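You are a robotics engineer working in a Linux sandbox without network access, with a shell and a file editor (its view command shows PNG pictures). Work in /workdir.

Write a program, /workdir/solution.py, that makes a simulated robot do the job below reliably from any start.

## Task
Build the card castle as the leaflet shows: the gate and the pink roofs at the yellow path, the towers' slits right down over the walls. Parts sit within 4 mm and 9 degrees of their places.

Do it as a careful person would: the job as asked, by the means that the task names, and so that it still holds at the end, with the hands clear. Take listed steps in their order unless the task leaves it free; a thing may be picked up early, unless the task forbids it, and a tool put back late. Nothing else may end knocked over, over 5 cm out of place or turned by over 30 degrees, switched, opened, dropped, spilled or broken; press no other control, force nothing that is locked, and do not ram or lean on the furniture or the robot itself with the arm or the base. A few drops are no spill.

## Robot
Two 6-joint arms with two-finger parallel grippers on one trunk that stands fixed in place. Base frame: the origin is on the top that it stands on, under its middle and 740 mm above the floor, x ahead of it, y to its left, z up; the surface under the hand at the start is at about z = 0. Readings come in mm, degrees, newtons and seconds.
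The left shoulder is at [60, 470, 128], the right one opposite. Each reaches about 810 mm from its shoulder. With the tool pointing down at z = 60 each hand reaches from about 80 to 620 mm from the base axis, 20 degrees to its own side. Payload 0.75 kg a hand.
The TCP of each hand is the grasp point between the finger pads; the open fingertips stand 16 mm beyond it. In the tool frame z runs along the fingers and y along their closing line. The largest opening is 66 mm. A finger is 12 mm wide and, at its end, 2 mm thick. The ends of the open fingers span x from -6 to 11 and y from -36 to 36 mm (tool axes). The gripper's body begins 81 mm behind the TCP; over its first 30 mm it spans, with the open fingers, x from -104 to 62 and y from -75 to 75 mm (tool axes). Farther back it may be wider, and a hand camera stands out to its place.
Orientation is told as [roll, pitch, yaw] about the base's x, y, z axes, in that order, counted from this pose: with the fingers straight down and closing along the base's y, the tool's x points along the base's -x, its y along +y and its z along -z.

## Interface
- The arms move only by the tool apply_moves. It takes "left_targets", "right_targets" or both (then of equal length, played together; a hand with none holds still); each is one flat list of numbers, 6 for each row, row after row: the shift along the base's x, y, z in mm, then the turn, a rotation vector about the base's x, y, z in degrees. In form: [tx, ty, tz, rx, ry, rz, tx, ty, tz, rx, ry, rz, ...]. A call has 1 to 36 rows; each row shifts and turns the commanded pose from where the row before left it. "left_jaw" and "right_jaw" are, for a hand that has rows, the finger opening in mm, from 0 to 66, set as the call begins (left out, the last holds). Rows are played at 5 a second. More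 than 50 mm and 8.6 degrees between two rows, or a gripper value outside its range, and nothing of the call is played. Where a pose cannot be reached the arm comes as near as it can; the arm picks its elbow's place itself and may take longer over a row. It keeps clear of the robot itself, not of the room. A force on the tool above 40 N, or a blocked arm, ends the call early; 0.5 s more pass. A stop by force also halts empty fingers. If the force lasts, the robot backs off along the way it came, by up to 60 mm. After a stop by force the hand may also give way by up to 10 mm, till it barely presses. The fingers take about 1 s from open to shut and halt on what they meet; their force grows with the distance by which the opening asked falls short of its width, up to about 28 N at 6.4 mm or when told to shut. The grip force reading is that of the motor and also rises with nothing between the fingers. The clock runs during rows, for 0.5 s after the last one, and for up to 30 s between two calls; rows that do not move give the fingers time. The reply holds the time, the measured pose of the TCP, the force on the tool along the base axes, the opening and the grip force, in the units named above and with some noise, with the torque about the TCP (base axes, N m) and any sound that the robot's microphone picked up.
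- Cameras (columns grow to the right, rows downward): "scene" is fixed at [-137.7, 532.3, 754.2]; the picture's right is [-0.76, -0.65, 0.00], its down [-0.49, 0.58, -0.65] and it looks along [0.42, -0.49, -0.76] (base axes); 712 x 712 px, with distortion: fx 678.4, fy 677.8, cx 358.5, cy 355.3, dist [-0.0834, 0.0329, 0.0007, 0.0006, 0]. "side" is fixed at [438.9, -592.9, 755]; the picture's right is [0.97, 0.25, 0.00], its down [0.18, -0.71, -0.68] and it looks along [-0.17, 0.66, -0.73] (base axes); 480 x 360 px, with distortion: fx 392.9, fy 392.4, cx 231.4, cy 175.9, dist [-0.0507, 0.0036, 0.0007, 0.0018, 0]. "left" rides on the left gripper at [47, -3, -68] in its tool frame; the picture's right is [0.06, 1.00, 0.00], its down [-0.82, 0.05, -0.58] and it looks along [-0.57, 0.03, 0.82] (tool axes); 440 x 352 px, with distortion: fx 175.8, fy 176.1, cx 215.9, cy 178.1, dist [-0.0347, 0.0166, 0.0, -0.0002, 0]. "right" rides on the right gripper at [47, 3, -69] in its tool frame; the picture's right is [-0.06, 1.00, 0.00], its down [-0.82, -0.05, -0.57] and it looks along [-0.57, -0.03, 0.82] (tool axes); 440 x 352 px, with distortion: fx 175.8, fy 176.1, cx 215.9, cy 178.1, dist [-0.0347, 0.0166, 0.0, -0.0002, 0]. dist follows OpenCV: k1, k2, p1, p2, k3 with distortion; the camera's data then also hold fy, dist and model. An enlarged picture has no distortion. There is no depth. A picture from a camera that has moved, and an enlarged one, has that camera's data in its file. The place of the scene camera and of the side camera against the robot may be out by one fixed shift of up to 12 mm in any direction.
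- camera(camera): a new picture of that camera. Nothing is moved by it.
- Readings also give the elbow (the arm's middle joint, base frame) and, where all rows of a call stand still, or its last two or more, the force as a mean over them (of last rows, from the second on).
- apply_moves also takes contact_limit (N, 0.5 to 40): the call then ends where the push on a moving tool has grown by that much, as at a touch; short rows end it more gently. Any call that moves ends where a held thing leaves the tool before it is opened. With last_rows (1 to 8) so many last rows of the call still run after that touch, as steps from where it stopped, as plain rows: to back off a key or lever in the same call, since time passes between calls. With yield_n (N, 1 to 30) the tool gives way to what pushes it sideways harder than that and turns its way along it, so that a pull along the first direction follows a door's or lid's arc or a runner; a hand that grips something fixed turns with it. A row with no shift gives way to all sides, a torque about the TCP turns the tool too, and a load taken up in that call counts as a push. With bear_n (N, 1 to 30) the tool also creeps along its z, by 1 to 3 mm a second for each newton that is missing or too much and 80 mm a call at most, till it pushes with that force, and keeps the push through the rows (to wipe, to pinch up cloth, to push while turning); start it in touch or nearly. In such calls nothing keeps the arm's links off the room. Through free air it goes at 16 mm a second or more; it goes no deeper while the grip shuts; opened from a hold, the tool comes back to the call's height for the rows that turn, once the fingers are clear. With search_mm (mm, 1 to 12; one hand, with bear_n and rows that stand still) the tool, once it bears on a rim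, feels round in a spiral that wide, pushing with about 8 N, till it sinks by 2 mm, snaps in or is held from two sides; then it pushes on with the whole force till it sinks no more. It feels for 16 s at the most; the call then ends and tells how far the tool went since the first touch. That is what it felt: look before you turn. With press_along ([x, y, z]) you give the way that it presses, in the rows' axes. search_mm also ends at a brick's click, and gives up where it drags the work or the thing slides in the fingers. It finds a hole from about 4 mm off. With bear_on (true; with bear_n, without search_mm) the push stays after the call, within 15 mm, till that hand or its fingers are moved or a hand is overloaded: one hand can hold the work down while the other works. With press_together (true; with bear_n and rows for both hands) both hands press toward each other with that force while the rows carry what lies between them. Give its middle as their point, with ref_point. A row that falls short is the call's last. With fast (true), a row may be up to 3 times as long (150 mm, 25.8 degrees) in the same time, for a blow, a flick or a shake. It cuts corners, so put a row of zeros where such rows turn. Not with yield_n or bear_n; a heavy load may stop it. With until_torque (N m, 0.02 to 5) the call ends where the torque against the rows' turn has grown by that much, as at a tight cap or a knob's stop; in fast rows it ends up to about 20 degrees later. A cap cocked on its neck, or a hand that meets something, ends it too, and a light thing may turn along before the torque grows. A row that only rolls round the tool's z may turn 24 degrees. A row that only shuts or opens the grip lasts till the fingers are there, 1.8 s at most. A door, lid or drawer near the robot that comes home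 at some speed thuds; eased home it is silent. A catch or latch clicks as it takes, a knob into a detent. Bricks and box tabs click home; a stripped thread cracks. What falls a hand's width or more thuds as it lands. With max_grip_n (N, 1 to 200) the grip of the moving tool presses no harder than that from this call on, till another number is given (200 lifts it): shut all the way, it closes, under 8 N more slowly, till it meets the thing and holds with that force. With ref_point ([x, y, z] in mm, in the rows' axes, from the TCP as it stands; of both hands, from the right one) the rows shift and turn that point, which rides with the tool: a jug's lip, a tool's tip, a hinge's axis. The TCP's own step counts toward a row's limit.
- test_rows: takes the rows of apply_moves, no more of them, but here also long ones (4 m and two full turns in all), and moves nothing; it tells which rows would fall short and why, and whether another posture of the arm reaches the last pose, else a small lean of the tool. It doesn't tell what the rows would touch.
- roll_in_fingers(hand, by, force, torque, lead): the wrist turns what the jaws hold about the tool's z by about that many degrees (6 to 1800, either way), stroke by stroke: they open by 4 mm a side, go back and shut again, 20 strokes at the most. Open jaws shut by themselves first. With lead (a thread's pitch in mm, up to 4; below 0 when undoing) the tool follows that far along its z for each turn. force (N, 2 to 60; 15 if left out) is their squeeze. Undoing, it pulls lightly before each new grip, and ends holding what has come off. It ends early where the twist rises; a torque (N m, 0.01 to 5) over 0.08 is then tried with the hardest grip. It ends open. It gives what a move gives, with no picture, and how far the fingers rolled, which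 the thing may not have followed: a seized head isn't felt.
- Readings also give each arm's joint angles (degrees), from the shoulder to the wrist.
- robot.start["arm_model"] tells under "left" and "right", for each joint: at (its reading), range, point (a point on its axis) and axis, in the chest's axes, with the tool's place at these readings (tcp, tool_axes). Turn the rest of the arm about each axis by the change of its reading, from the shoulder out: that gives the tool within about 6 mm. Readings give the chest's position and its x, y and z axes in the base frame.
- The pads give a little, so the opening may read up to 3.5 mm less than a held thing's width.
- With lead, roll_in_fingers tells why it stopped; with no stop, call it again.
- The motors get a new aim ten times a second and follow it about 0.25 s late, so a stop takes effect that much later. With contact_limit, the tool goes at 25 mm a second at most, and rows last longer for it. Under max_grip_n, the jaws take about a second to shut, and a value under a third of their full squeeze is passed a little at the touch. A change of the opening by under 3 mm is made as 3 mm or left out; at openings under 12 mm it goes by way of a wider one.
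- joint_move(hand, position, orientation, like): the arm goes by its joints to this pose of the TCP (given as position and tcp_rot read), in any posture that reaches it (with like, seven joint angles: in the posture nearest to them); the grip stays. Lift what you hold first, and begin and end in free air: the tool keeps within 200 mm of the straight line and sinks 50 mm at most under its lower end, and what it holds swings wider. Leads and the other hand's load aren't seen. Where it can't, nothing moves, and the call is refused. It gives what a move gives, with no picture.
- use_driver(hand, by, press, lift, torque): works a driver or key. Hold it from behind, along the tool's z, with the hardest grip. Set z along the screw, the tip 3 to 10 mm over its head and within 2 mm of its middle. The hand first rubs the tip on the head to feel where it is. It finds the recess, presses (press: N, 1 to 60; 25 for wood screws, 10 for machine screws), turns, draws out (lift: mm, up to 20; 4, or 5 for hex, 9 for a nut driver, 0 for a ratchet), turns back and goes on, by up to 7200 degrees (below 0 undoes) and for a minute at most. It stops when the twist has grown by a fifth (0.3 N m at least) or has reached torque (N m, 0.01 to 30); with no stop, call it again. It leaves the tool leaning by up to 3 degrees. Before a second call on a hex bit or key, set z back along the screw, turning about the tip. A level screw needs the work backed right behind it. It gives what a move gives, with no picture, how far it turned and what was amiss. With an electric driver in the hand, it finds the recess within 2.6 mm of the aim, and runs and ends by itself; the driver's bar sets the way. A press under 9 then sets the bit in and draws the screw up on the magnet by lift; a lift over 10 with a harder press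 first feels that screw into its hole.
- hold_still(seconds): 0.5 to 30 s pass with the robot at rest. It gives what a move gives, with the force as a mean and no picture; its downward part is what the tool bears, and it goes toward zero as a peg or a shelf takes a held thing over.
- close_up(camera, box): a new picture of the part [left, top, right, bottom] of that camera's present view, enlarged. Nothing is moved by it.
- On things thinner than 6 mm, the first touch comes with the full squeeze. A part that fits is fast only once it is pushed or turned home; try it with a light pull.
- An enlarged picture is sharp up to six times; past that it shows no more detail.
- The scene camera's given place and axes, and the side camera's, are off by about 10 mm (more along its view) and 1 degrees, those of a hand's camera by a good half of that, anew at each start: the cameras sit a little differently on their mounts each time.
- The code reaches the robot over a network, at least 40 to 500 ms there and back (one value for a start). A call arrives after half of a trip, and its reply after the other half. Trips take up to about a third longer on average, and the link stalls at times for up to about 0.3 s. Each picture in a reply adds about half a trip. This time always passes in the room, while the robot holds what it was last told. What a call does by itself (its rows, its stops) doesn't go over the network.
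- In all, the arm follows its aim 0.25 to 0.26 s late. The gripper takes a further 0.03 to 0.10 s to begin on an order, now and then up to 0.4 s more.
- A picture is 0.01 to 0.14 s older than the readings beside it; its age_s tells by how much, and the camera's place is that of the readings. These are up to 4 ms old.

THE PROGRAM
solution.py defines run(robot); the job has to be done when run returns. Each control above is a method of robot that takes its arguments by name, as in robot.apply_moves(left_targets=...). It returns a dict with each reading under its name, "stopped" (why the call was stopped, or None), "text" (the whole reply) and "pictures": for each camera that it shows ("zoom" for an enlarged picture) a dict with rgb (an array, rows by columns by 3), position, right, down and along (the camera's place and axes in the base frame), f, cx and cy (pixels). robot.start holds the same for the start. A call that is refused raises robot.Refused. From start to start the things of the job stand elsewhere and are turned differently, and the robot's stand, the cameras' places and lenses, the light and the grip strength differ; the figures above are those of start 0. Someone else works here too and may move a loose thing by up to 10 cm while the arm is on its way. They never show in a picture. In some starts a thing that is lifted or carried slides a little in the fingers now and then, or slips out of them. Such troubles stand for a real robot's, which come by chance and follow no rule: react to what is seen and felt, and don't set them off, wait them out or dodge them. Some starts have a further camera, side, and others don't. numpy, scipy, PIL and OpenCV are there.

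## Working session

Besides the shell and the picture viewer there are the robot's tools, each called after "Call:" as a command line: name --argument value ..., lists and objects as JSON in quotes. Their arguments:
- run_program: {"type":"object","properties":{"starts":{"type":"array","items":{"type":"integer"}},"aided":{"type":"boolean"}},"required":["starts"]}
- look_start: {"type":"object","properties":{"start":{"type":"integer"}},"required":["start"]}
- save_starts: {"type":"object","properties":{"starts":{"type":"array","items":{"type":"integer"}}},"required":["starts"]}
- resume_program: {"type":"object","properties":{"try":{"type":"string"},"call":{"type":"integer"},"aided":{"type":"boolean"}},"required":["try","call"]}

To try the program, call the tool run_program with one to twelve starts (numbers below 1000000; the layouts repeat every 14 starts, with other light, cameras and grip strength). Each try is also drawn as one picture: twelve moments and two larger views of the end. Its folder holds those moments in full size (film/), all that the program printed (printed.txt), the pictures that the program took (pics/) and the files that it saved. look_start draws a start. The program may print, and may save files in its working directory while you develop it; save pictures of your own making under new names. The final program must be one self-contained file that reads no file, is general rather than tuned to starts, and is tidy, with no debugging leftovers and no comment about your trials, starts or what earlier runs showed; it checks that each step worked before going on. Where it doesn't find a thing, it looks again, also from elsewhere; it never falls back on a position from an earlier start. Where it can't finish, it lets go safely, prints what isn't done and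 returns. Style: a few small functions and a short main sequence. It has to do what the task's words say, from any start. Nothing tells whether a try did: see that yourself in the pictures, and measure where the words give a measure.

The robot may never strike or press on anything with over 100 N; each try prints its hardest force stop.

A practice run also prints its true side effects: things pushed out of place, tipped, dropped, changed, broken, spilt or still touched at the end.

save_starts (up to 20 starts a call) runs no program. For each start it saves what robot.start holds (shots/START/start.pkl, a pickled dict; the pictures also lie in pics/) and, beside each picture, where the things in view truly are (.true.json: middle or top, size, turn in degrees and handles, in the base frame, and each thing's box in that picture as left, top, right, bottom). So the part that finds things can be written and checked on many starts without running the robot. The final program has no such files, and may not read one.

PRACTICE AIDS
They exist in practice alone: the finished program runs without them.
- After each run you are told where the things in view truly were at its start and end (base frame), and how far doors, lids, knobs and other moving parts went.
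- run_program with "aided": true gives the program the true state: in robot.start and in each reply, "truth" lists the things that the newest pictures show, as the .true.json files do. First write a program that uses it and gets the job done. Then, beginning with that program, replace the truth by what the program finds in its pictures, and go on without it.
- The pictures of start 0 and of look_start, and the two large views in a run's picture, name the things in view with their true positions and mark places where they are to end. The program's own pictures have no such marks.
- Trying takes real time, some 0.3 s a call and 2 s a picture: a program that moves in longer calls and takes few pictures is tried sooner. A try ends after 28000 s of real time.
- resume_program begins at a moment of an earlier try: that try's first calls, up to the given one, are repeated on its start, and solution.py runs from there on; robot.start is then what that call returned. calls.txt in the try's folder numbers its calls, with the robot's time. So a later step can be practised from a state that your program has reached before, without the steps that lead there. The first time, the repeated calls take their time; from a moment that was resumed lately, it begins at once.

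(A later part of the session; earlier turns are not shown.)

```bash
cd /workdir; cat src/f_plan.py
```

```text
# ---------------------------------------------------------------- parts, grasps and free ways

class Kind:
    """A kind of part: its shape, how it is held and put in, and the tilts at which it can be left on the table."""

    def __init__(self, name, number, solids, paints, top, width, gape, way_in, turns, rests, pinches):
        self.name, self.number, self.solids, self.paints, self.top = name, number, solids, paints, top
        self.cloud, self.coarse = skin(solids), skin(solids, 12)
        self.hull = np.unique(ConvexHull(np.concatenate([s.corners for s in solids])).equations.round(4), axis=0)
        self.width, self.gape, self.way_in, self.entry, self.rests = width, gape, way_in, way_in[0][0] - 4, rests
        self.alike = np.array([frame(turn * Z) for turn in turns])
        leans = (0, 8.8, -8.8) if name == "wall" else (0,)  # a slot leaves a wall that much play
        self.leans = np.array([frame(lean * X, 4.5 * Z) @ frame(at=-4.5 * Z) for lean in leans])
        self.grasps, self.costs, self.grazing = (np.array(column) for column in zip(*pinches))


def pinches(point, depth, turns, leans, cost=0.0, grazing=False):
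    """Grasps at a point of a part, with their costs: best is a lean that shows the part to the hand camera."""
    return [(pointing(point, turn, lean) @ frame(at=[-3.5, 0, -depth]),
             cost + min(abs(lean + 22) / 22, 2.5) ** 2 + 4 * (lean > 5), grazing) for turn in turns for lean in leans]


def merlon_pinches():
    """Grasps across two merlons. In the grazing ones, for a fallen wall, the fingertips end at its far face."""
    grasps = []
    for x, turn in itertools.product((0, -22, 22), (90, 270)):
        for lean in range(-45, 46, 5):
            point = x, 0, WALL_SHOULDER + 0.6 + 1.5 * abs(np.tan(np.radians(lean)))
            grasps += pinches(point, 16, [turn], [lean], 1.5 * (x != 0))
        for lean in [*range(-90, -30, 5), *range(35, 91, 5)]:
            cos, sin = np.cos(np.radians(lean)), abs(np.sin(np.radians(lean)))
            far = np.sign(lean * (turn - 180))
            point = x, far * (1.5 - 5 * cos), WALL_SHOULDER + 1.5 + sin * (3 / max(cos, 0.3) - 5)
            grasps += pinches(point, 16, [turn], [lean], 4 + 1.5 * (x != 0), True)
    return grasps


# The way in: heights above the seat, each with the share of the supports' offset that the part follows there.
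SHORT_WAY = [(height, 1) for height in (12, 8, 5, 2, 0)]
LONG_WAY = [*((height, 1) for height in (68, 62, 57, 53, 50, 47)), (42, 0.6), (36, 0.2), (27, 0), (18, 0), (9, 0),
            (5, 0), (2, 0), (0, 0)]
ALL_ROUND = range(0, 360, 10)
WALL = Kind("wall", 4, wall_model(), ("lilac",), WALL_TOP, 33, 39, SHORT_WAY, (0, 180), (-90, 90), merlon_pinches())
SIDEWAYS = [side * lean for side in (-1, 1) for lean in (75, 90, 105, 120, 135)]
TOWER = Kind("tower", 4, tower_model(), ("white", "hole", "purple"), TOWER_TOP, 44, 62, LONG_WAY, (0,), (0, 90),
             pinches((0, 0, 80), 12, ALL_ROUND, range(-60, 61, 5))
             + [pinch for z in (65, 47, 30, 15) for pinch in pinches((0, 0, z), 12, ALL_ROUND, SIDEWAYS, (65 - z) / 8)])
BLUE, PINK = (Kind(paint + " roof", 2, roof_model(paint), (paint,), ROOF_TOP, 52, 66, SHORT_WAY, ALL_ROUND,
                   (0, 0, 12, 24, 120), pinches((0, 0, 13), 12, ALL_ROUND, [*range(-70, 71, 5), *SIDEWAYS]))
              for paint in ("blue", "pink"))
KINDS = BLUE, PINK, WALL, TOWER
TUBE = TOWER.solids[:5]  # a tower without its slits and windows
WALL_LOOKALIKES = [flip @ frame(at=by * X) for flip in (np.eye(4), frame(180 * X, WALL_TOP * Z))
                   for by in (-22, -11, 0, 11, 22)]

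# Where the parts belong on the base: four slots, four corners and the corners' tops, each from the path round.
PLACES = [frame(90 * k * Z) @ frame(at=at) for at in ([0, -PITCH, FLOOR], [-PITCH, -PITCH, FLOOR],
          [-PITCH, -PITCH, FLOOR + TOWER_TOP - ROOF_PLUG]) for k in range(4)]
STEPS = {"gate": [0], "wall": [1, 2, 3], "tower": [4, 5, 6, 7], "blue roof": [10, 11], "pink roof": [8, 9]}


class Part:
    """A piece of the kit, and the place in the castle that it has been built into, if any."""

    def __init__(self, kind, pose):
        self.kind, self.pose, self.gate, self.place = kind, pose, False, None
        self.suspect = False  # whether trouble may have moved it
        self.moves = 0  # how often it has been put aside
        self.darkness = 0.0  # for a tower, where its side has looked dark

    @property
    def name(self):
        return "gate" if self.gate else self.kind.name

    @property
    def middle(self):
        return apply(self.pose, self.kind.top / 2 * Z)

    @property
    def tilt(self):
        return angle(self.pose[:3, 2], Z)

    @property
    def racked(self):
        return self.kind is WALL and self.place is None and self.tilt < 12 and self.pose[2, 3] < FLOOR


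class Table:
    """All that is known to stand on the table."""

    BASE_CLOUD, LEAFLET_CLOUD = skin(BASE, 4), skin(LEAFLET, 8)
    ROBOT_CLOUD = skin([Solid("black", rings((56, 0), (56, 70)), traced=False),
                        Solid("black", np.r_[rings((42, 70)), rings((60, 450)) - 90 * X], traced=False)]
                       + [Solid("black", rings((r, 0), (r, z)) + shoulder(side) * [1, 1, 0], traced=False)
                          for side in (-1, 1) for r, z in ((105, 22), (100, 180))], 8)

    def __init__(self):
        self.base, self.leaflet, self.spots, self.parts = None, None, None, []
        self.mishaps = []  # where the hands were when something went wrong
        self.rng = np.random.default_rng(0)

    def loose(self):
        return [part for part in self.parts if part.place is None]

    def built(self):
        return [part for part in self.parts if part.place is not None]

    def move_base(self, pose):
        for part in self.built():
            part.pose = pose @ inv(self.base) @ part.pose
        self.base = pose

    def work_left(self):
        """The leaflet's steps that aren't finished, each with its places that are still empty."""
        steps = [(name, [place for place in places if place not in [part.place for part in self.parts]])
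                 for name, places in STEPS.items()]
        return [(name, places) for name, places in steps if places]

    def seats(self, kind, place):
        return self.base @ PLACES[place] @ kind.alike

    def is_seated(self, part, place):
        gaps = np.array([gap(seat, part.pose) for seat in self.seats(part.kind, place)])
        turn = np.linalg.norm(gaps[:, 3:], axis=1).min()
        return np.linalg.norm(gaps[0, :3]) < 3.3 and turn < (11 if part.kind is WALL else 7.5)

    def is_on_base(self, part):
        return np.abs(apply(inv(self.base) @ part.pose, part.kind.cloud)[:, :2]).max(1).min() < 95

    def of_kind(self, kind):
        return [part for part in self.parts if part.kind is kind]

    def supports(self, place):
        """The built parts that the part for this place has to fit onto."""
        under = () if place < 4 else (place - 4, (place - 1) % 4) if place < 8 else (place - 4,)
        return [part for part in self.parts if part.place in under]

    def obstacles(self, *ignored):
        clouds = [apply(part.pose, part.kind.cloud) for part in self.parts if part not in ignored]
        clouds += [apply(pose, cloud) for pose, cloud in ((self.base, self.BASE_CLOUD), (np.eye(4), self.ROBOT_CLOUD),
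                                                          (self.leaflet, self.LEAFLET_CLOUD)) if pose is not None]
        return cKDTree(np.concatenate(clouds), balanced_tree=False)

    def scenery(self, but=None, base=True):
        """What can hide a part or lie behind it in a picture."""
        racks = [(RACK, frame(heading(part.pose[:, 0]) * Z, [*part.pose[:2, 3], BOARD]))
                 for part in self.parts if part.racked and not self.is_on_base(part)]
        parts = [(part.kind.solids, part.pose) for part in self.parts if part is not but]
        return parts + racks + [(BASE, self.base)] * base


def clearance(obstacles, poses, balls):
    """For each pose, the least room between the balls and the obstacles or the table top."""
    centres = balls[:, :3] @ np.swapaxes(poses[:, :3, :3], 1, 2) + poses[:, None, :3, 3]
    near = obstacles.query(centres, eps=0.1, distance_upper_bound=70)[0]
    return (np.minimum(near, centres[..., 2] - 2) - balls[:, 3]).min(1)


def raised(poses, heights):
    """The poses at each of these heights above themselves."""
    return np.array([frame(at=height * Z) @ poses for height in heights])


def strain(arm, poses, rise):
    """A cost for working at these poses and up to rise mm above them; infinite where the arm can't."""
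    leeway = arm.leeway(raised(poses, (0, rise))).min(0)
    stretch = np.clip(75 - joint_angles(arm.side, poses)[..., 2], 0, None)
    return np.where(leeway > 0.5, np.clip(3.5 - leeway, 0, None) + (stretch / 30) ** 2, np.inf)


def misgiving(table, pose):
    """A cost for a hand's pose that is much like one at which something went wrong."""
    return sum(3 * np.exp(-np.square(gap(pose, other) / [40, 40, 120, 20, 20, 20]).sum()) for other in table.mishaps)


def crowding(obstacles, pose, balls, grazing=False):
    """A cost for the hand's nearness to other things at this pose and on the way down to it."""
    room = clearance(obstacles, raised(pose, (0, 20, 45, 70)), balls[balls[:, 2] < 5] if grazing else balls).min()
    return np.inf if room < 1 else max(0, 8 - room) / 3


def pick_costs(arm, kind, poses):
    """For each grasp, how awkward it is to take a part that is at this pose, or at each of several."""
    picks = poses[..., None, :, :] @ kind.grasps
    costs = kind.costs + strain(arm, picks, 60) + (np.degrees(np.arcsin(picks[..., 2, 1])) / 10) ** 2
    return np.where(picks[..., 2, 2] < -0.4, costs, np.inf)


def move_costs(arm, part, goals):
    """For each grasp and goal, how awkward it is to take the part there."""
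    kind, costs = part.kind, pick_costs(arm, part.kind, part.pose)
    usable, table = np.isfinite(costs), np.full((len(costs), len(goals)), np.inf)
    table[usable] = costs[usable, None] + strain(arm, goals @ kind.grasps[usable, None], kind.entry + 20)
    return table


class Move:
    """A plan for one arm to take a part with a grasp to a goal, which may be a place in the castle."""

    def __init__(self, cost, arm, part, number, goal):
        self.cost, self.arm, self.part, self.goal, self.place = cost, arm, part, goal, None
        self.grasp, self.grazing = part.kind.grasps[number], part.kind.grazing[number]


def plan_move(table, arms, part, goals, extra=0.0):
    """The least awkward way to take the part to one of the goals without touching anything else, or None."""
    kind, obstacles, balls, known = part.kind, table.obstacles(part), hand_balls(part.kind.gape), {}

    def crowded(pose, number):
        tool = pose @ kind.grasps[number]
        key = (tool.round(2) + 0.0).tobytes()
        if key not in known:
            known[key] = crowding(obstacles, tool, balls, kind.grazing[number]) + misgiving(table, tool)
        return known[key]

    costs = np.concatenate([move_costs(arm, part, goals) + extra for arm in arms])
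    best = Move(np.inf, None, part, 0, None)
    for row in np.argsort(costs.min(1)):
        if costs[row].min() >= best.cost - 0.3:
            break
        side, number = divmod(row, len(kind.grasps))
        with_pick = costs[row] + crowded(part.pose, number)
        for column in np.argsort(with_pick)[:40]:
            if with_pick[column] >= best.cost - 0.1:
                break
            cost = with_pick[column] + crowded(goals[column], number)
            if cost < best.cost:
                best = Move(cost, arms[side], part, number, goals[column])
    return best if best.arm else None


def easiest_goal(table, arm, goals, extra=0.0):
    """The goal to which the arm can best take the part as it sits in the fingers, or None."""
    poses, obstacles, balls = goals @ inv(arm.held), table.obstacles(arm.part), hand_balls(arm.part.kind.gape - 4)
    costs = strain(arm, poses, arm.part.kind.entry + 20) + extra
    for k in np.flatnonzero(np.isfinite(costs)):
        costs[k] += crowding(obstacles, poses[k], balls, arm.part.kind is WALL) + np.linalg.norm(gap(arm.pose, poses[k])[3:]) / 200
    return goals[costs.argmin()] if np.isfinite(costs).any() else None


def resting_poses(table, arms, part, count=400):
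    """Poses in which a part can be left out of the way, and how awkward it is to build it in from each."""
    kind, rng = part.kind, table.rng
    obstacles = table.obstacles(part)
    room = obstacles.query(table.spots + [[20 * Z], [70 * Z]])[0].min(0)
    chosen = rng.choice(np.flatnonzero(room >= min(70 if kind is WALL else 48, np.percentile(room, 80))), count)
    tilts, roll = rng.choice(kind.rests, count), 90 - heading(part.pose[2])  # that roll keeps the same side up
    rolls = rng.normal(roll, 8, count) * (kind is not WALL)
    turned = spin(2, rng.uniform(0, 360, count)) @ spin(0, tilts) @ spin(2, rolls)
    poses = np.array([frame(R, spot - R[:, 2] * [1, 1, 0] * kind.top / 2 - (kind.coarse @ R[2]).min() * Z)
                      for R, spot in zip(turned, table.spots[chosen])])
    seats = np.concatenate([table.seats(kind, place)[::3 if len(kind.alike) > 2 else 1]
                            for place in dict(table.work_left())[part.name]])
    onward = [(pick_costs(arm, kind, poses) + strain(arm, seats[:, None] @ kind.grasps, kind.entry + 20).min(0)).min(1)
              for arm in arms]
    balls = np.insert(kind.coarse, 3, 0, axis=1)
    spare = np.min([clearance(obstacles, lifted, balls) for lifted in raised(poses, (20, 50, 80))], axis=0)
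    costs = np.minimum(np.min(onward, axis=0), 20) + np.abs(tilts) / 8 + np.clip(85 - room[chosen], 0, None) / 10
    return poses, np.where(spare > 14, costs, np.inf)


def plan_aside(table, arms, part):
    return plan_move(table, arms, part, *resting_poses(table, arms, part)) if part.moves < 5 else None


def plan_building(table, arms, parts, places):
    """The easiest move in the best pairing of parts and places, or None."""
    moves = {(part, place): plan_move(table, arms, part, table.seats(part.kind, place))
             for part in parts for place in places}
    costs = {pair: move.cost if move else 30 for pair, move in moves.items()}
    pairings = [list(zip(parts, order)) for order in itertools.permutations(places, len(parts))]
    pairing = min(pairings, key=lambda pairs: sum(costs[pair] for pair in pairs))
    part, place = min(pairing, key=costs.get)
    log("costs", [(part.middle.round()[:2], [round(costs[part, p], 1) for p in places]) for part in parts])
    if costs[part, place] < 30:
        moves[part, place].place = place
        return moves[part, place]


def possible_moves(table, arms):
    """Plans for the next move, from the most to the least wanted; None for each that can't be made."""
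    name, places = table.work_left()[0]
    parts = [part for part in table.loose() if part.name == name]
    for part in filter(table.is_on_base, table.loose()):
        if part in parts:
            yield plan_building(table, arms, [part], places)
        yield plan_aside(table, arms, part)
    if parts:
        yield plan_building(table, arms, parts, places)
    for part in parts:
        if not part.racked:
            yield plan_aside(table, arms, part)
    for part, other in sorted(itertools.product(parts, table.loose()),
                              key=lambda pair: np.linalg.norm(pair[0].middle - pair[1].middle)):
        if other is not part and other.kind is not WALL and np.linalg.norm(part.middle - other.middle) < 150:
            yield plan_aside(table, arms, other)


def plan_route(arm, goal, obstacles, balls):
    """Joint angles that lead up, across and down to the goal; the shortest such way with room to spare."""
    hub = joint_angles(arm.side, arm.stance(270, 250, 290, -90, 0))
    heights = np.arange(0, 221, 20)
    legs = []
    for end in (arm.pose, goal):
        poses = raised(end, heights)
        room, leeway = clearance(obstacles, poses, balls), arm.leeway(poses)
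        fine = (room > min(room[0], 4) - 2) & (leeway > min(leeway[0], 0) - 0.2)
        legs.append(joint_angles(arm.side, poses[:np.r_[fine, False].argmin()]))
    best = -np.inf, None
    for via in ([], [hub]):
        for up, down in sorted(itertools.product(*(range(0, len(leg), 2) for leg in legs)), key=sum):
            corners = [legs[0][up], *via, legs[1][down]]
            if via:
                corners[1] = np.r_[hub[:5], (corners[0][5] + corners[2][5]) / 2]
            across = np.concatenate([np.linspace(a, b, int(np.abs(a - b).max() / 3) + 2)
                                     for a, b in zip(corners, corners[1:])])
            room = clearance(obstacles, tool_pose(arm.side, across), balls).min()
            if room > best[0]:
                best = room, [*legs[0][1:up + 1], *corners, corners[-1], *legs[1][:down][::-1]]
            if room > 18:
                return best[1]
    return best[1] if best[0] > 3 else None
```

```bash
cd /workdir; cat src/f_see.py; cat dev/d6.py dev/env.py dev/hdr.py dev/x6.py
```

```text
# ---------------------------------------------------------------- finding everything on the table

class Votes:
    """For points in the room over the table, how well all pictures agree that a kind of part is there."""

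    CELL, LOW, SHAPE = 6.0, np.array([-138.0, -498, -6]), np.array([108, 167, 31])

    def __init__(self, views, known):
        cells = (grid(*map(np.arange, self.SHAPE)) * self.CELL + self.LOW).astype(np.float32)
        channels = [kind.paints for kind in KINDS] + [("table",), ("wood",)]
        sums = np.zeros((len(cells), len(channels) + 2), np.float32)
        for view in (view for view in views if not view.close):
            like = {paint: likeness(view.colour, paint) for paint in PAINTS}
            *layers, ground, solid = (np.max([like[paint] for paint in paints], axis=0) for paints in
                                      channels + [("table", "wood", "green"), ("white", "lilac", "hole")])
            layers += [cv2.erode(ground * (1 - solid), np.ones((2, 2))), np.ones_like(ground)]
            ahead = np.flatnonzero(unit(cells - np.float32(view.eye)) @ np.float32(view.pose[:3, 2]) > 0.5)
            column, row = np.clip(view.project(cells[ahead]).round().astype(int), 0, view.size - 1).T
            telling = view.arm.clear.copy()
            for part in known:
                corners = apply(part.pose, part.kind.coarse)
                if ((corners - view.eye) @ view.pose[:3, 2]).min() > 20:
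                    cv2.fillConvexPoly(telling, cv2.convexHull(view.project(corners).round().astype(np.int32)), 0)
            sums[ahead] += (np.dstack(layers) * telling[..., None])[row, column]
        *shares, empty = (sums[:, :-1] / (sums[:, -1:] + 1)).T.reshape(-1, *self.SHAPE)
        self.shares = {kind: share * np.exp(-6 * empty) for kind, share in zip(KINDS, shares)}
        unseen = 0.5 / (sums[:, -1] + 1).reshape(self.SHAPE)
        self.grounds = {level: (share + unseen)[..., level] for level, share in ((1, shares[-2]), (2, shares[-1]))}
        self.cells = cells.reshape(*self.SHAPE, 3)

    def flat_spots(self):
        """Points with bare table or board all round them."""
        disc = cv2.getStructuringElement(cv2.MORPH_ELLIPSE, (11, 11))
        return np.concatenate([self.cells[:, :, level][cv2.erode(share, disc, borderValue=0) > 0.4]
                               for level, share in self.grounds.items()])

    def at(self, kind, points):
        index = np.moveaxis((points - self.LOW) / self.CELL, -1, 0)
        return map_coordinates(self.shares[kind], index, order=1, mode="nearest")

    def erase(self, kind, pose, margin):
        """Take back the votes in and round a part."""
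        near = np.linalg.norm(self.cells - pose[:3, 3], axis=-1) < 120
        self.shares[kind][near] *= outside(kind.hull, apply(inv(pose), self.cells[near])) > margin

    def scattered(self, kind, upright, rng, count=4000):
        """Random poses, standing or fallen, whose middles lie where the votes stand out."""
        share, (x, _, z) = self.shares[kind].astype(float), np.moveaxis(self.cells, -1, 0)
        salience = np.clip(gaussian_filter(share, 1.2) - gaussian_filter(share, 5), 1e-6, None) ** 2
        salience *= (np.abs(x - 175) < 250) & (np.abs(z - 7 - kind.top / 2) < 7 if upright else z < 110)
        tilts = rng.choice([0] if upright else [20, 45, 70, 90, 90, 90, 120], count)
        poses = np.tile(np.eye(4), (count, 1, 1))
        poses[:, :3, :3] = spin(2, rng.uniform(0, 360, count)) @ spin(1, tilts) @ spin(2, rng.uniform(0, 360, count))
        poses[:, :3, 3] = rng.choice(self.cells.reshape(-1, 3), count, p=salience.ravel() / salience.sum())
        return poses @ frame(at=-kind.top / 2 * Z)

    def search(self, kind, probes, poses, freedom, rng):
        """By random steps from some poses, the one at which a shape stands out best."""
        inner, outer, outward = probes
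        middle = inner.mean(0)
        for size in np.geomspace(1, 0.15, 12):
            within, without = (poses[:, None, :3, 3] + points @ np.swapaxes(poses[:, :3, :3], 1, 2)
                               for points in (inner, outer))
            open_air = poses[:, 2, :3] @ outward.T > -0.4
            merits = ((self.at(kind, within) * (within[..., 2] > -2)).mean(1)
                      - (self.at(kind, without) * open_air).sum(1) / open_air.sum(1))
            order = np.argsort(-merits)[:400]
            middles = within[order].mean(1)
            betters = np.triu(np.linalg.norm(middles[:, None] - middles, axis=2) < 40).sum(0)
            best = poses[order[betters < 4][:20]]
            poses = np.tile(best, (16, 1, 1))
            steps = rng.normal(0, size, (len(poses), 6)) * freedom * (np.arange(len(poses)) >= len(best))[:, None]
            poses[:, :3, 3] += poses[:, :3, :3] @ middle + steps[:, :3]
            poses[:, :3, :3] = Rotation.from_rotvec(steps[:, 3:], degrees=True).as_matrix() @ poses[:, :3, :3]
            poses[:, :3, 3] -= poses[:, :3, :3] @ middle
        return best[0]


def probes_of(kind, rng, count=130):
    """Points just inside a part, points a little way outside it, and the outward direction at those."""
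    points = rng.uniform(kind.cloud.min(0) - 12, kind.cloud.max(0) + 12, (8000, 3))
    height = outside(kind.hull, points)
    inner, outer = points[np.abs(height + 3) < 3.5][:count], points[np.abs(height - 8) < 3][:count]
    return inner, outer, kind.hull[(outer @ kind.hull[:, :3].T + kind.hull[:, 3]).argmax(1), :3]


def views_of(views, point, count=6):
    """The views that show a point largest."""
    def shows(view):
        pixels = view.project(point + 25 * np.r_[np.eye(3), -np.eye(3)])
        clear = view.holds(pixels) if view.close else view.sample(pixels, view.arm.clear)
        return (point - view.eye) @ view.pose[:3, 2] > 0 and clear.mean() > 0.8

    return sorted(filter(shows, views), key=lambda view: np.linalg.norm(point - view.eye) / view.focal[0])[:count]


def find_leaflet(views, votes, rng):
    """The pose of the leaflet, as a thing to keep clear of: a white slope with green in its pictures."""
    inner = grid([16, 30], np.arange(-200, 201, 20), [12])
    outer = np.r_[grid([-8], np.arange(-200, 201, 20), [12]), grid(np.arange(16, 40, 4), [-226, 226], [12, 18])]
    best = 3, None
    for ahead in (0, 180):
        poses = np.array([frame((ahead + turn) * Z) @ frame(at=[far, aside, 0]) for turn, far, aside in
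                          grid(np.arange(-28, 29, 4), np.arange(50, 480, 10), np.arange(-200, 201, 25))])
        pose = votes.search(TOWER, (inner, outer, 0 * outer), poses, [5, 15, 0, 0, 0, 2], rng)
        near, green = views_of(views, pose[:3, 3], 12), 0
        for view in near:
            pixels = view.project(apply(pose, Table.LEAFLET_CLOUD))
            green += (likeness(view.sample(pixels), "green") > 0.5) @ view.sample(pixels, view.arm.clear) / len(near)
        if green > best[0]:
            best = green, fit_model(near, LEAFLET, pose, [6, 10, 1, 0.5, 0.5, 2], reaches=(10, 6, 4)).pose
    return best[1]


def resting_spots(table, votes):
    """Bare spots that lie well between the things on the table, and so are surely on it, but not in the walls' rack."""
    spots, things = votes.flat_spots(), table.obstacles().data
    edges = ConvexHull(things[things[:, 2] < 20, :2]).equations
    spots = spots[outside(np.insert(edges, 2, 0, axis=1), spots) < -25]
    for wall in table.of_kind(WALL):
        spots = spots[(np.abs(apply(inv(wall.pose), spots)[:, :2]) > [70, 45]).any(1)]
    return spots


def find_slits(table, views, tower):
    """Turn the tower's pose about its axis, or end over end, till slits and windows lie where it has looked dark."""
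    turns, heights = np.meshgrid(np.arange(0, 360, 3), np.arange(5.5, 90, 4), indexing="ij")
    outward, scenery = spin(2, turns)[..., 0], table.scenery(but=tower)
    marks = (((np.abs(wrap(turns)) < 4) | (np.abs(turns - 90) < 4)) & (heights < SLIT_TOP)
             | (np.abs(turns - 225) < 13) & (np.abs(np.abs(heights - 55) - 17) < 8))
    fresh = np.zeros(turns.shape)
    for view in views:
        pose = fit_model([view], TUBE, tower.pose, [2, 2, 2, 1, 1, 1], scenery, (4, 3)).pose
        points = apply(pose, TOWER_RADIUS * outward + heights[..., None] * Z)
        rays, pixels = unit(points - view.eye), view.project(points)
        first = cast_rays([(TUBE, pose), *scenery, *view.hand], view.eye, rays.reshape(-1, 3))[0].reshape(turns.shape)
        facing = -(rays @ pose[:3, :3] * outward).sum(-1)
        seen = (first == 0) & view.holds(pixels) & (facing > 0.3)
        light = view.sample(pixels)[..., 0] * seen
        dark = np.ma.array(np.sort(light, axis=1)[:, -4:-3] - light, mask=~seen)
        dark = np.clip((dark - np.ma.median(dark, axis=0)).filled(0), 0, 0.6)
        dark = np.max([0.8 * np.roll(dark, 1, 0), dark, 0.8 * np.roll(dark, -1, 0)], axis=0)
        weight = seen * (seen.sum(1, keepdims=True) > 17) * np.minimum(facing / 0.3 - 1, 1)
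        fresh += (dark - 0.2) * weight * (1 if view.close else 0.5)
    both = np.array([tower.darkness + 0 * fresh, fresh])
    choices = [(np.roll(both, -step - (way < 0), 1)[:, ::way, ::way], step, way)
               for step in range(len(turns)) for way in (1, -1)]
    (old, fresh), step, way = max(choices, key=lambda choice: choice[0][:, marks].sum())
    fine = max(range(-8, 9), key=lambda k: np.roll(np.maximum(fresh, 0) + 0.15 * old, -k, 0)[marks].sum())
    log("slits", (old + fresh)[marks].sum(), max(m[:, marks].sum() for m, s, w in choices if w != way or abs(wrap(3 * (s - step))) > 20), step, way, fine)
    tower.darkness = old + np.roll(fresh, -fine, 0)
    over = np.eye(4) if way > 0 else frame(180 * X, TOWER_TOP * Z)
    tower.pose = tower.pose @ frame(3 * step * Z) @ over @ frame(3 * fine * Z)


def confirm(table, views, part, doubt):
    """Fit a part to the pictures from its rough pose, trying the poses in which it would look much the same."""
    kind, scenery, rough = part.kind, table.scenery(but=part), TUBE if part.kind is TOWER else part.kind.solids
    fit = fit_model(views, rough, part.pose, doubt, scenery, (16, 8, 4) if views and views[0].close else (10, 6, 4))
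    for view in views:
        if view.close:  # it shows more than the arm knows of its own pose
            view.move(fit.pose @ inv(fit_model([view], rough, fit.pose, [2, 2, 2, 0.5, 0.5, 0.5], scenery).pose))
    part.pose = fit.pose
    if fit.share > 0.25 and kind is TOWER:
        find_slits(table, views, part)
    for _ in range(2 if fit.share > 0.25 and kind is WALL else 0):
        part.pose = max((fit_model(views, kind.solids, part.pose @ change, doubt / 2, scenery, (4,))
                         for change in WALL_LOOKALIKES[:5 if part.tilt < 20 else None]),
                        key=lambda fit: fit.count * fit.share).pose
    fit = fit_model(views, kind.solids, part.pose, doubt, scenery, (6, 4, 3))
    part.pose = fit.pose
    return fit


def is_same(part, other):
    """Whether two parts of a kind are really one."""
    across = np.abs(apply(inv(part.pose) @ other.pose, other.kind.coarse)[:, 1]).mean()
    apart = np.linalg.norm(part.middle - other.middle)
    return part.kind is other.kind and (apart < 50 and across < 6 if part.kind is WALL else apart < 15)


def overlaps(table, part):
    """Whether a part would reach into the table top, the base or another part."""
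    points = apply(part.pose, part.kind.coarse)
    hulls = [(other.kind.hull, other.pose) for other in table.parts] + [(BASE[0].planes, table.base)]
    return (points[:, 2].min() < -7 or any(is_same(other, part) for other in table.parts)
            or any((outside(hull, apply(inv(pose), points)) < -5).mean() > 0.03 for hull, pose in hulls))


def guesses_for(table, votes, kind):
    """Rough poses, one by one, at which a missing part may be: standing ones first, then those that lie anyhow."""
    share, rng, tried = votes.shares[kind], table.rng, []
    for name, places in table.work_left()[:1]:
        if table.built() and name == kind.name:
            yield from (table.base @ PLACES[place] @ lean for place in places for lean in kind.leans)
    for upright, tries in ((True, 3 + kind.number), (False, 12)):
        votes.shares[kind] = share.copy()
        for _ in range(tries):
            for part in table.parts:
                if kind is WALL and part.racked and part not in tried:
                    tried.append(part)
                    yield from (part.pose @ frame(at=side * RACK_PITCH * Y) for side in (-1, 1))
                if part.kind is kind:
                    votes.erase(kind, part.pose, 15)
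            freedom = [6, 6, 0, 0, 0, 10] if upright else [6, 6, 6, 10, 10, 10]
            pose = votes.search(kind, probes_of(kind, rng), votes.scattered(kind, upright, rng), freedom, rng)
            yield pose
            votes.erase(kind, pose, 0)
    for wall, side, tilt in itertools.product(table.of_kind(WALL) * (kind is WALL), (-1, 1), (15, 25, 38, 55)):
        if wall.tilt < 12:  # leaning against another wall
            yield wall.pose @ frame(side * tilt * X, side * (3 + 60 * np.sin(np.radians(tilt))) * Y)


def find_parts(table, views, votes):
    """Add the parts that the table lacks, as far as the pictures show them; those that need a closer look."""
    possible, doubtful = outside(BASE[0].planes, apply(inv(table.base), votes.cells)) > 4, []
    if table.leaflet is not None:
        cells = apply(inv(table.leaflet), votes.cells)
        possible &= (cells[..., 0] < 0.47 * cells[..., 2]) | (np.abs(cells[..., 1]) > 230)
    for kind in KINDS:
        votes.shares[kind] *= possible
        for pose in guesses_for(table, votes, kind) if len(table.of_kind(kind)) < kind.number else []:
            part = Part(kind, pose)
            if any(is_same(other, part) for other in table.parts):
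                continue
            doubt = [10, 10, 3, 1.5, 1.5, 15] if kind is WALL and part.tilt < 10 else [10, 10, 10, 15, 15, 15]
            fit = confirm(table, views_of(views, part.middle), part, np.array(doubt))
            good = fit.share > (0.48 if kind is WALL and part.tilt < 10 else 0.58) and fit.count > 60 and not overlaps(table, part)
            log("  found" if good else "  not", kind.name, part.middle.round(), round(part.tilt), 0, fit.share, fit.count)
            if good:
                table.parts.append(part)
                if kind is TOWER or fit.share < 0.6 or part.tilt > 30 or table.is_on_base(part):
                    doubtful.append(part)
                if len(table.of_kind(kind)) == kind.number:
                    break
    return doubtful


def door_darkness(table, views, wall):
    """By how much the wall's faces are darker where a gate has its door than to the sides of that."""
    points, lights = apply(wall.pose, grid([-30, -7, 7, 30], [0], [18, 22, 26])), []
    for view in views_of(views, wall.middle, 10):
        scene = [(WALL.solids, wall.pose), *table.scenery(but=wall)]
        number = cast_rays(scene, view.eye, unit(points - view.eye))[0].reshape(4, 3)
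        light = view.sample(view.project(points))[:, 0].reshape(4, 3)
        if abs(unit(wall.middle - view.eye) @ wall.pose[:3, 1]) > 0.15:
            lights += list(([1, -1, -1, 1] @ light / 2)[(number == 0).all(0)])
    return np.median(lights) if lights else 0.0
exec(open('/workdir/dev/env.py').read())
import os
from multiprocessing import Pool
KN={'castle wall':WALL,'gate wall':WALL,'slit tower':TOWER,'blue tower roof':BLUE,'pink tower roof':PINK}
CASES=[(f'022_start{s}',1) for s in (15,18,19,22,23,25,26)]+[('021_start7',1),('021_start7',2),('023_start17',1)]
LOG=[]
def log(*a): LOG.append(a)
def uniq(T):
    out=[]
    for t in T[::-1]:
        if t['name'] in KN and not any(np.linalg.norm(np.subtract(t['centre'],u['centre']))<6 for u in out): out.append(t)
    return out
def setup(run,k):
    d=load(run); tb,V,A,T=restore(d,k); s=d['surveys'][k]
    T=[t for _,_,r in d['rec'][s['call']-42:s['call']] for t in r.get('truth') or []]
    b=[t for t in T if t['name']=='castle base'][-1]; fix=inv(tb.base@inv(frame(b['yaw']*Z+round(wrap(heading(tb.base[:,0])-b['yaw'])/90)*90*Z,[*b['centre'][:2],0])))
    T=uniq(T)
    for t in T: t['centre']=apply(inv(fix),t['centre'])
    tb.parts=[p for p in tb.parts if any(KN[t['name']] is p.kind and np.linalg.norm(t['centre']-p.middle)<9 for t in T)]
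    return d,tb,V,[t for t in T if not any(KN[t['name']] is p.kind and np.linalg.norm(t['centre']-p.middle)<9 for p in tb.parts)]
def one(c):
    d,tb,V,T=setup(*c); t0=time.time(); del LOG[:]; n=len(tb.parts)
    vo=Votes(V,tb.parts); find_parts(tb,V,vo); o=f"{c[0][-2:]} {time.time()-t0:3.0f}s"
    for t in T:
        L=[l for l in LOG if l[0] in('  found','  not') and l[1]==KN[t['name']].name and np.linalg.norm(l[2]-t['centre'])<14]
        l=max(L,key=lambda l:(l[0]=='  found',l[5]),default=None)
        o+=f" | {KN[t['name']].name[0]}{t['tilt']:.0f}"+(" MISS" if l is None else f" {'ok' if 'found' in l[0] else 'NO'} {l[5]:.2f} e{np.linalg.norm(l[2]-t['centre']):.0f} t{l[3]}")
    for p in tb.parts[n:]:
        if not any(KN[t['name']] is p.kind and np.linalg.norm(t['centre']-p.middle)<14 for t in T): o+=f" FALSE {p.name} {p.middle.round()}"
    return o
if __name__=='__main__' and 'd6' in sys.argv[0]:
    with Pool(os.cpu_count()) as P: print(*P.map(one,CASES if len(sys.argv)<2 else [CASES[i] for i in eval(sys.argv[1])],1),sep='\n')
import sys,glob,pickle,time
sys.path.insert(0,'/workdir/dev')
for f in sorted(glob.glob('/workdir/src/*.py')): exec(compile(open(f).read(),f,'exec'))
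import plot as PL
np.set_printoptions(suppress=True,precision=2,linewidth=190)
def log(*a): print(*[round(float(x),2) if isinstance(x,(float,np.floating)) else x for x in a])
def note(*a,**k): pass
def load(run): return pickle.load(open((glob.glob(f'/workdir/runs/{run}/log.pkl')+glob.glob(f'/workdir/runs/{run}*/log.pkl'))[0],'rb'))
class Replay:
    class Refused(Exception): pass
    def __init__(s,d,start): s.rec,s.k,s.start=d['rec'],0,start
    def __getattr__(s,name):
        def call(**kw):
            n,_,r=s.rec[s.k]; s.k+=1; assert n==name,(n,name,s.k); return r
        return call
def draw(view,rgb,items,scale=2,others=(),col=(255,0,0),im=None):
    if im is None: im=cv2.resize(rgb,None,fx=scale,fy=scale,interpolation=cv2.INTER_CUBIC)
    for solids,pose in items:
        P,out,i,o=outline(view,solids,pose,others)
        if len(P):
            for u in (view.project(apply(pose,P))+.5)*scale-.5: cv2.circle(im,(int(round(u[0]*16)),int(round(u[1]*16))),12,col,-1,cv2.LINE_AA,4)
    return im
def sview(s,arm=None):
    v=View(s['pic'],s['pose'],s['cast']); v.hand=[(finger_model(s['opening'],.8),s['hand'])]; v.close=False; v.arm=arm; return v
class FArm: pass
def restore(d,k):
    s=d['surveys'][k]; A={}
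    for side,c in s['clear'].items():
        A[side]=FArm(); A[side].clear=c; A[side].side=side; A[side].offsets,A[side].mount,A[side].cast=s['calib'][side]; A[side].opening=66
    tb=Table(); tb.base,tb.leaflet,tb.spots=s['base'],s['leaflet'],s['spots']
    for n,p,g,pl,su in s['parts']:
        q=Part({k.name:k for k in KINDS}[n],p); q.gate,q.place,q.suspect=g,pl,su; tb.parts.append(q)
    return tb,[sview(v,A[v['side']]) for v in s['views']],A,s['truth']
def read_pose(r,h): return frame(Rotation.from_euler('xyz',r[h+'_tcp_rot'],degrees=True).as_matrix()@TOOL_DOWN,r[h+'_position'])


import pickle, time as _time
np.set_printoptions(suppress=True, precision=2, linewidth=200)
_LOG = open("log.txt", "w")
_T0 = _time.time()
REC, START = [], []


def log(*a):
    print("%5.0f" % (_time.time() - _T0), *[str(round(float(x), 2) if isinstance(x, (float, np.floating)) else x).replace("np.float64", "").replace("array", "") for x in a], file=_LOG, flush=True)


class Spy:
    def __init__(s, robot):
        s.robot, s.start, s.Refused, s.truth = robot, robot.start, robot.Refused, robot.start.get("truth")
        START.append(dict(robot.start)); SPY.append(s)

    def __getattr__(s, name):
        def call(**kw):
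            r = getattr(s.robot, name)(**kw)
            s.truth = r.get("truth") or s.truth
            REC.append((name, kw, r))
            return r
        return call


def dump(**kw):
    pickle.dump(dict(rec=REC, start=START[0], **kw), open("log.pkl", "wb"))


SHOTS, SPY = [], []


def shot(view, solids, pose, others=()):
    names = {id(k.solids): n for n, k in dict(WALL=WALL, TOWER=TOWER, BLUE=BLUE, PINK=PINK).items()}
    names[id(BASE)] = "BASE"; names[id(RACK)] = "RACK"
    SHOTS.append(dict(pic=view.picture, pose=view.pose, hand=view.hand[0][1], opening=view.arm.opening, cast=view.arm.cast.copy(), items=[(names[id(solids)], pose)],
                      others=[(names[id(s)], T) for s, T in others if id(s) in names], truth=SPY[0].truth))
    return "#%d" % (len(SHOTS) - 1)


SURVEYS = []


def snapshot(table, views):
    SURVEYS.append(dict(base=table.base, leaflet=table.leaflet, spots=table.spots, call=len(REC), parts=[(p.kind.name, p.pose, p.gate, p.place, p.suspect) for p in table.parts],
                        clear={v.arm.side: v.arm.clear for v in views}, calib={v.arm.side: (v.arm.offsets, v.arm.mount, v.arm.cast) for v in views},
                        views=[dict(pic=v.picture, pose=v.pose, hand=v.hand[0][1], opening=66, cast=v.arm.cast.copy(), side=v.arm.side) for v in views],
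                        truth=[t for _, _, r in REC[-45:] for t in r.get("truth") or []]))
    return len(SURVEYS) - 1


def truth_of(part):
    T = [t for t in SPY[0].truth or [] if part.name.split()[0] in t["name"] and ("roof" in t["name"]) == ("roof" in part.name) and "board" not in t["name"]]
    if T:
        t = min(T, key=lambda t: np.linalg.norm(t["centre"] - part.middle))
        return t["centre"], t["yaw"], t["tilt"]


PATIENCE = 3
_run, TABLES = run, []
_ti = Table.__init__
def _init(s): _ti(s); TABLES.append(s)
Table.__init__ = _init


def run(robot):
    try:
        _run(Spy(robot))
    except BaseException:
        import traceback; log(traceback.format_exc()); print(traceback.format_exc())
    dump(shots=SHOTS, surveys=SURVEYS)
```

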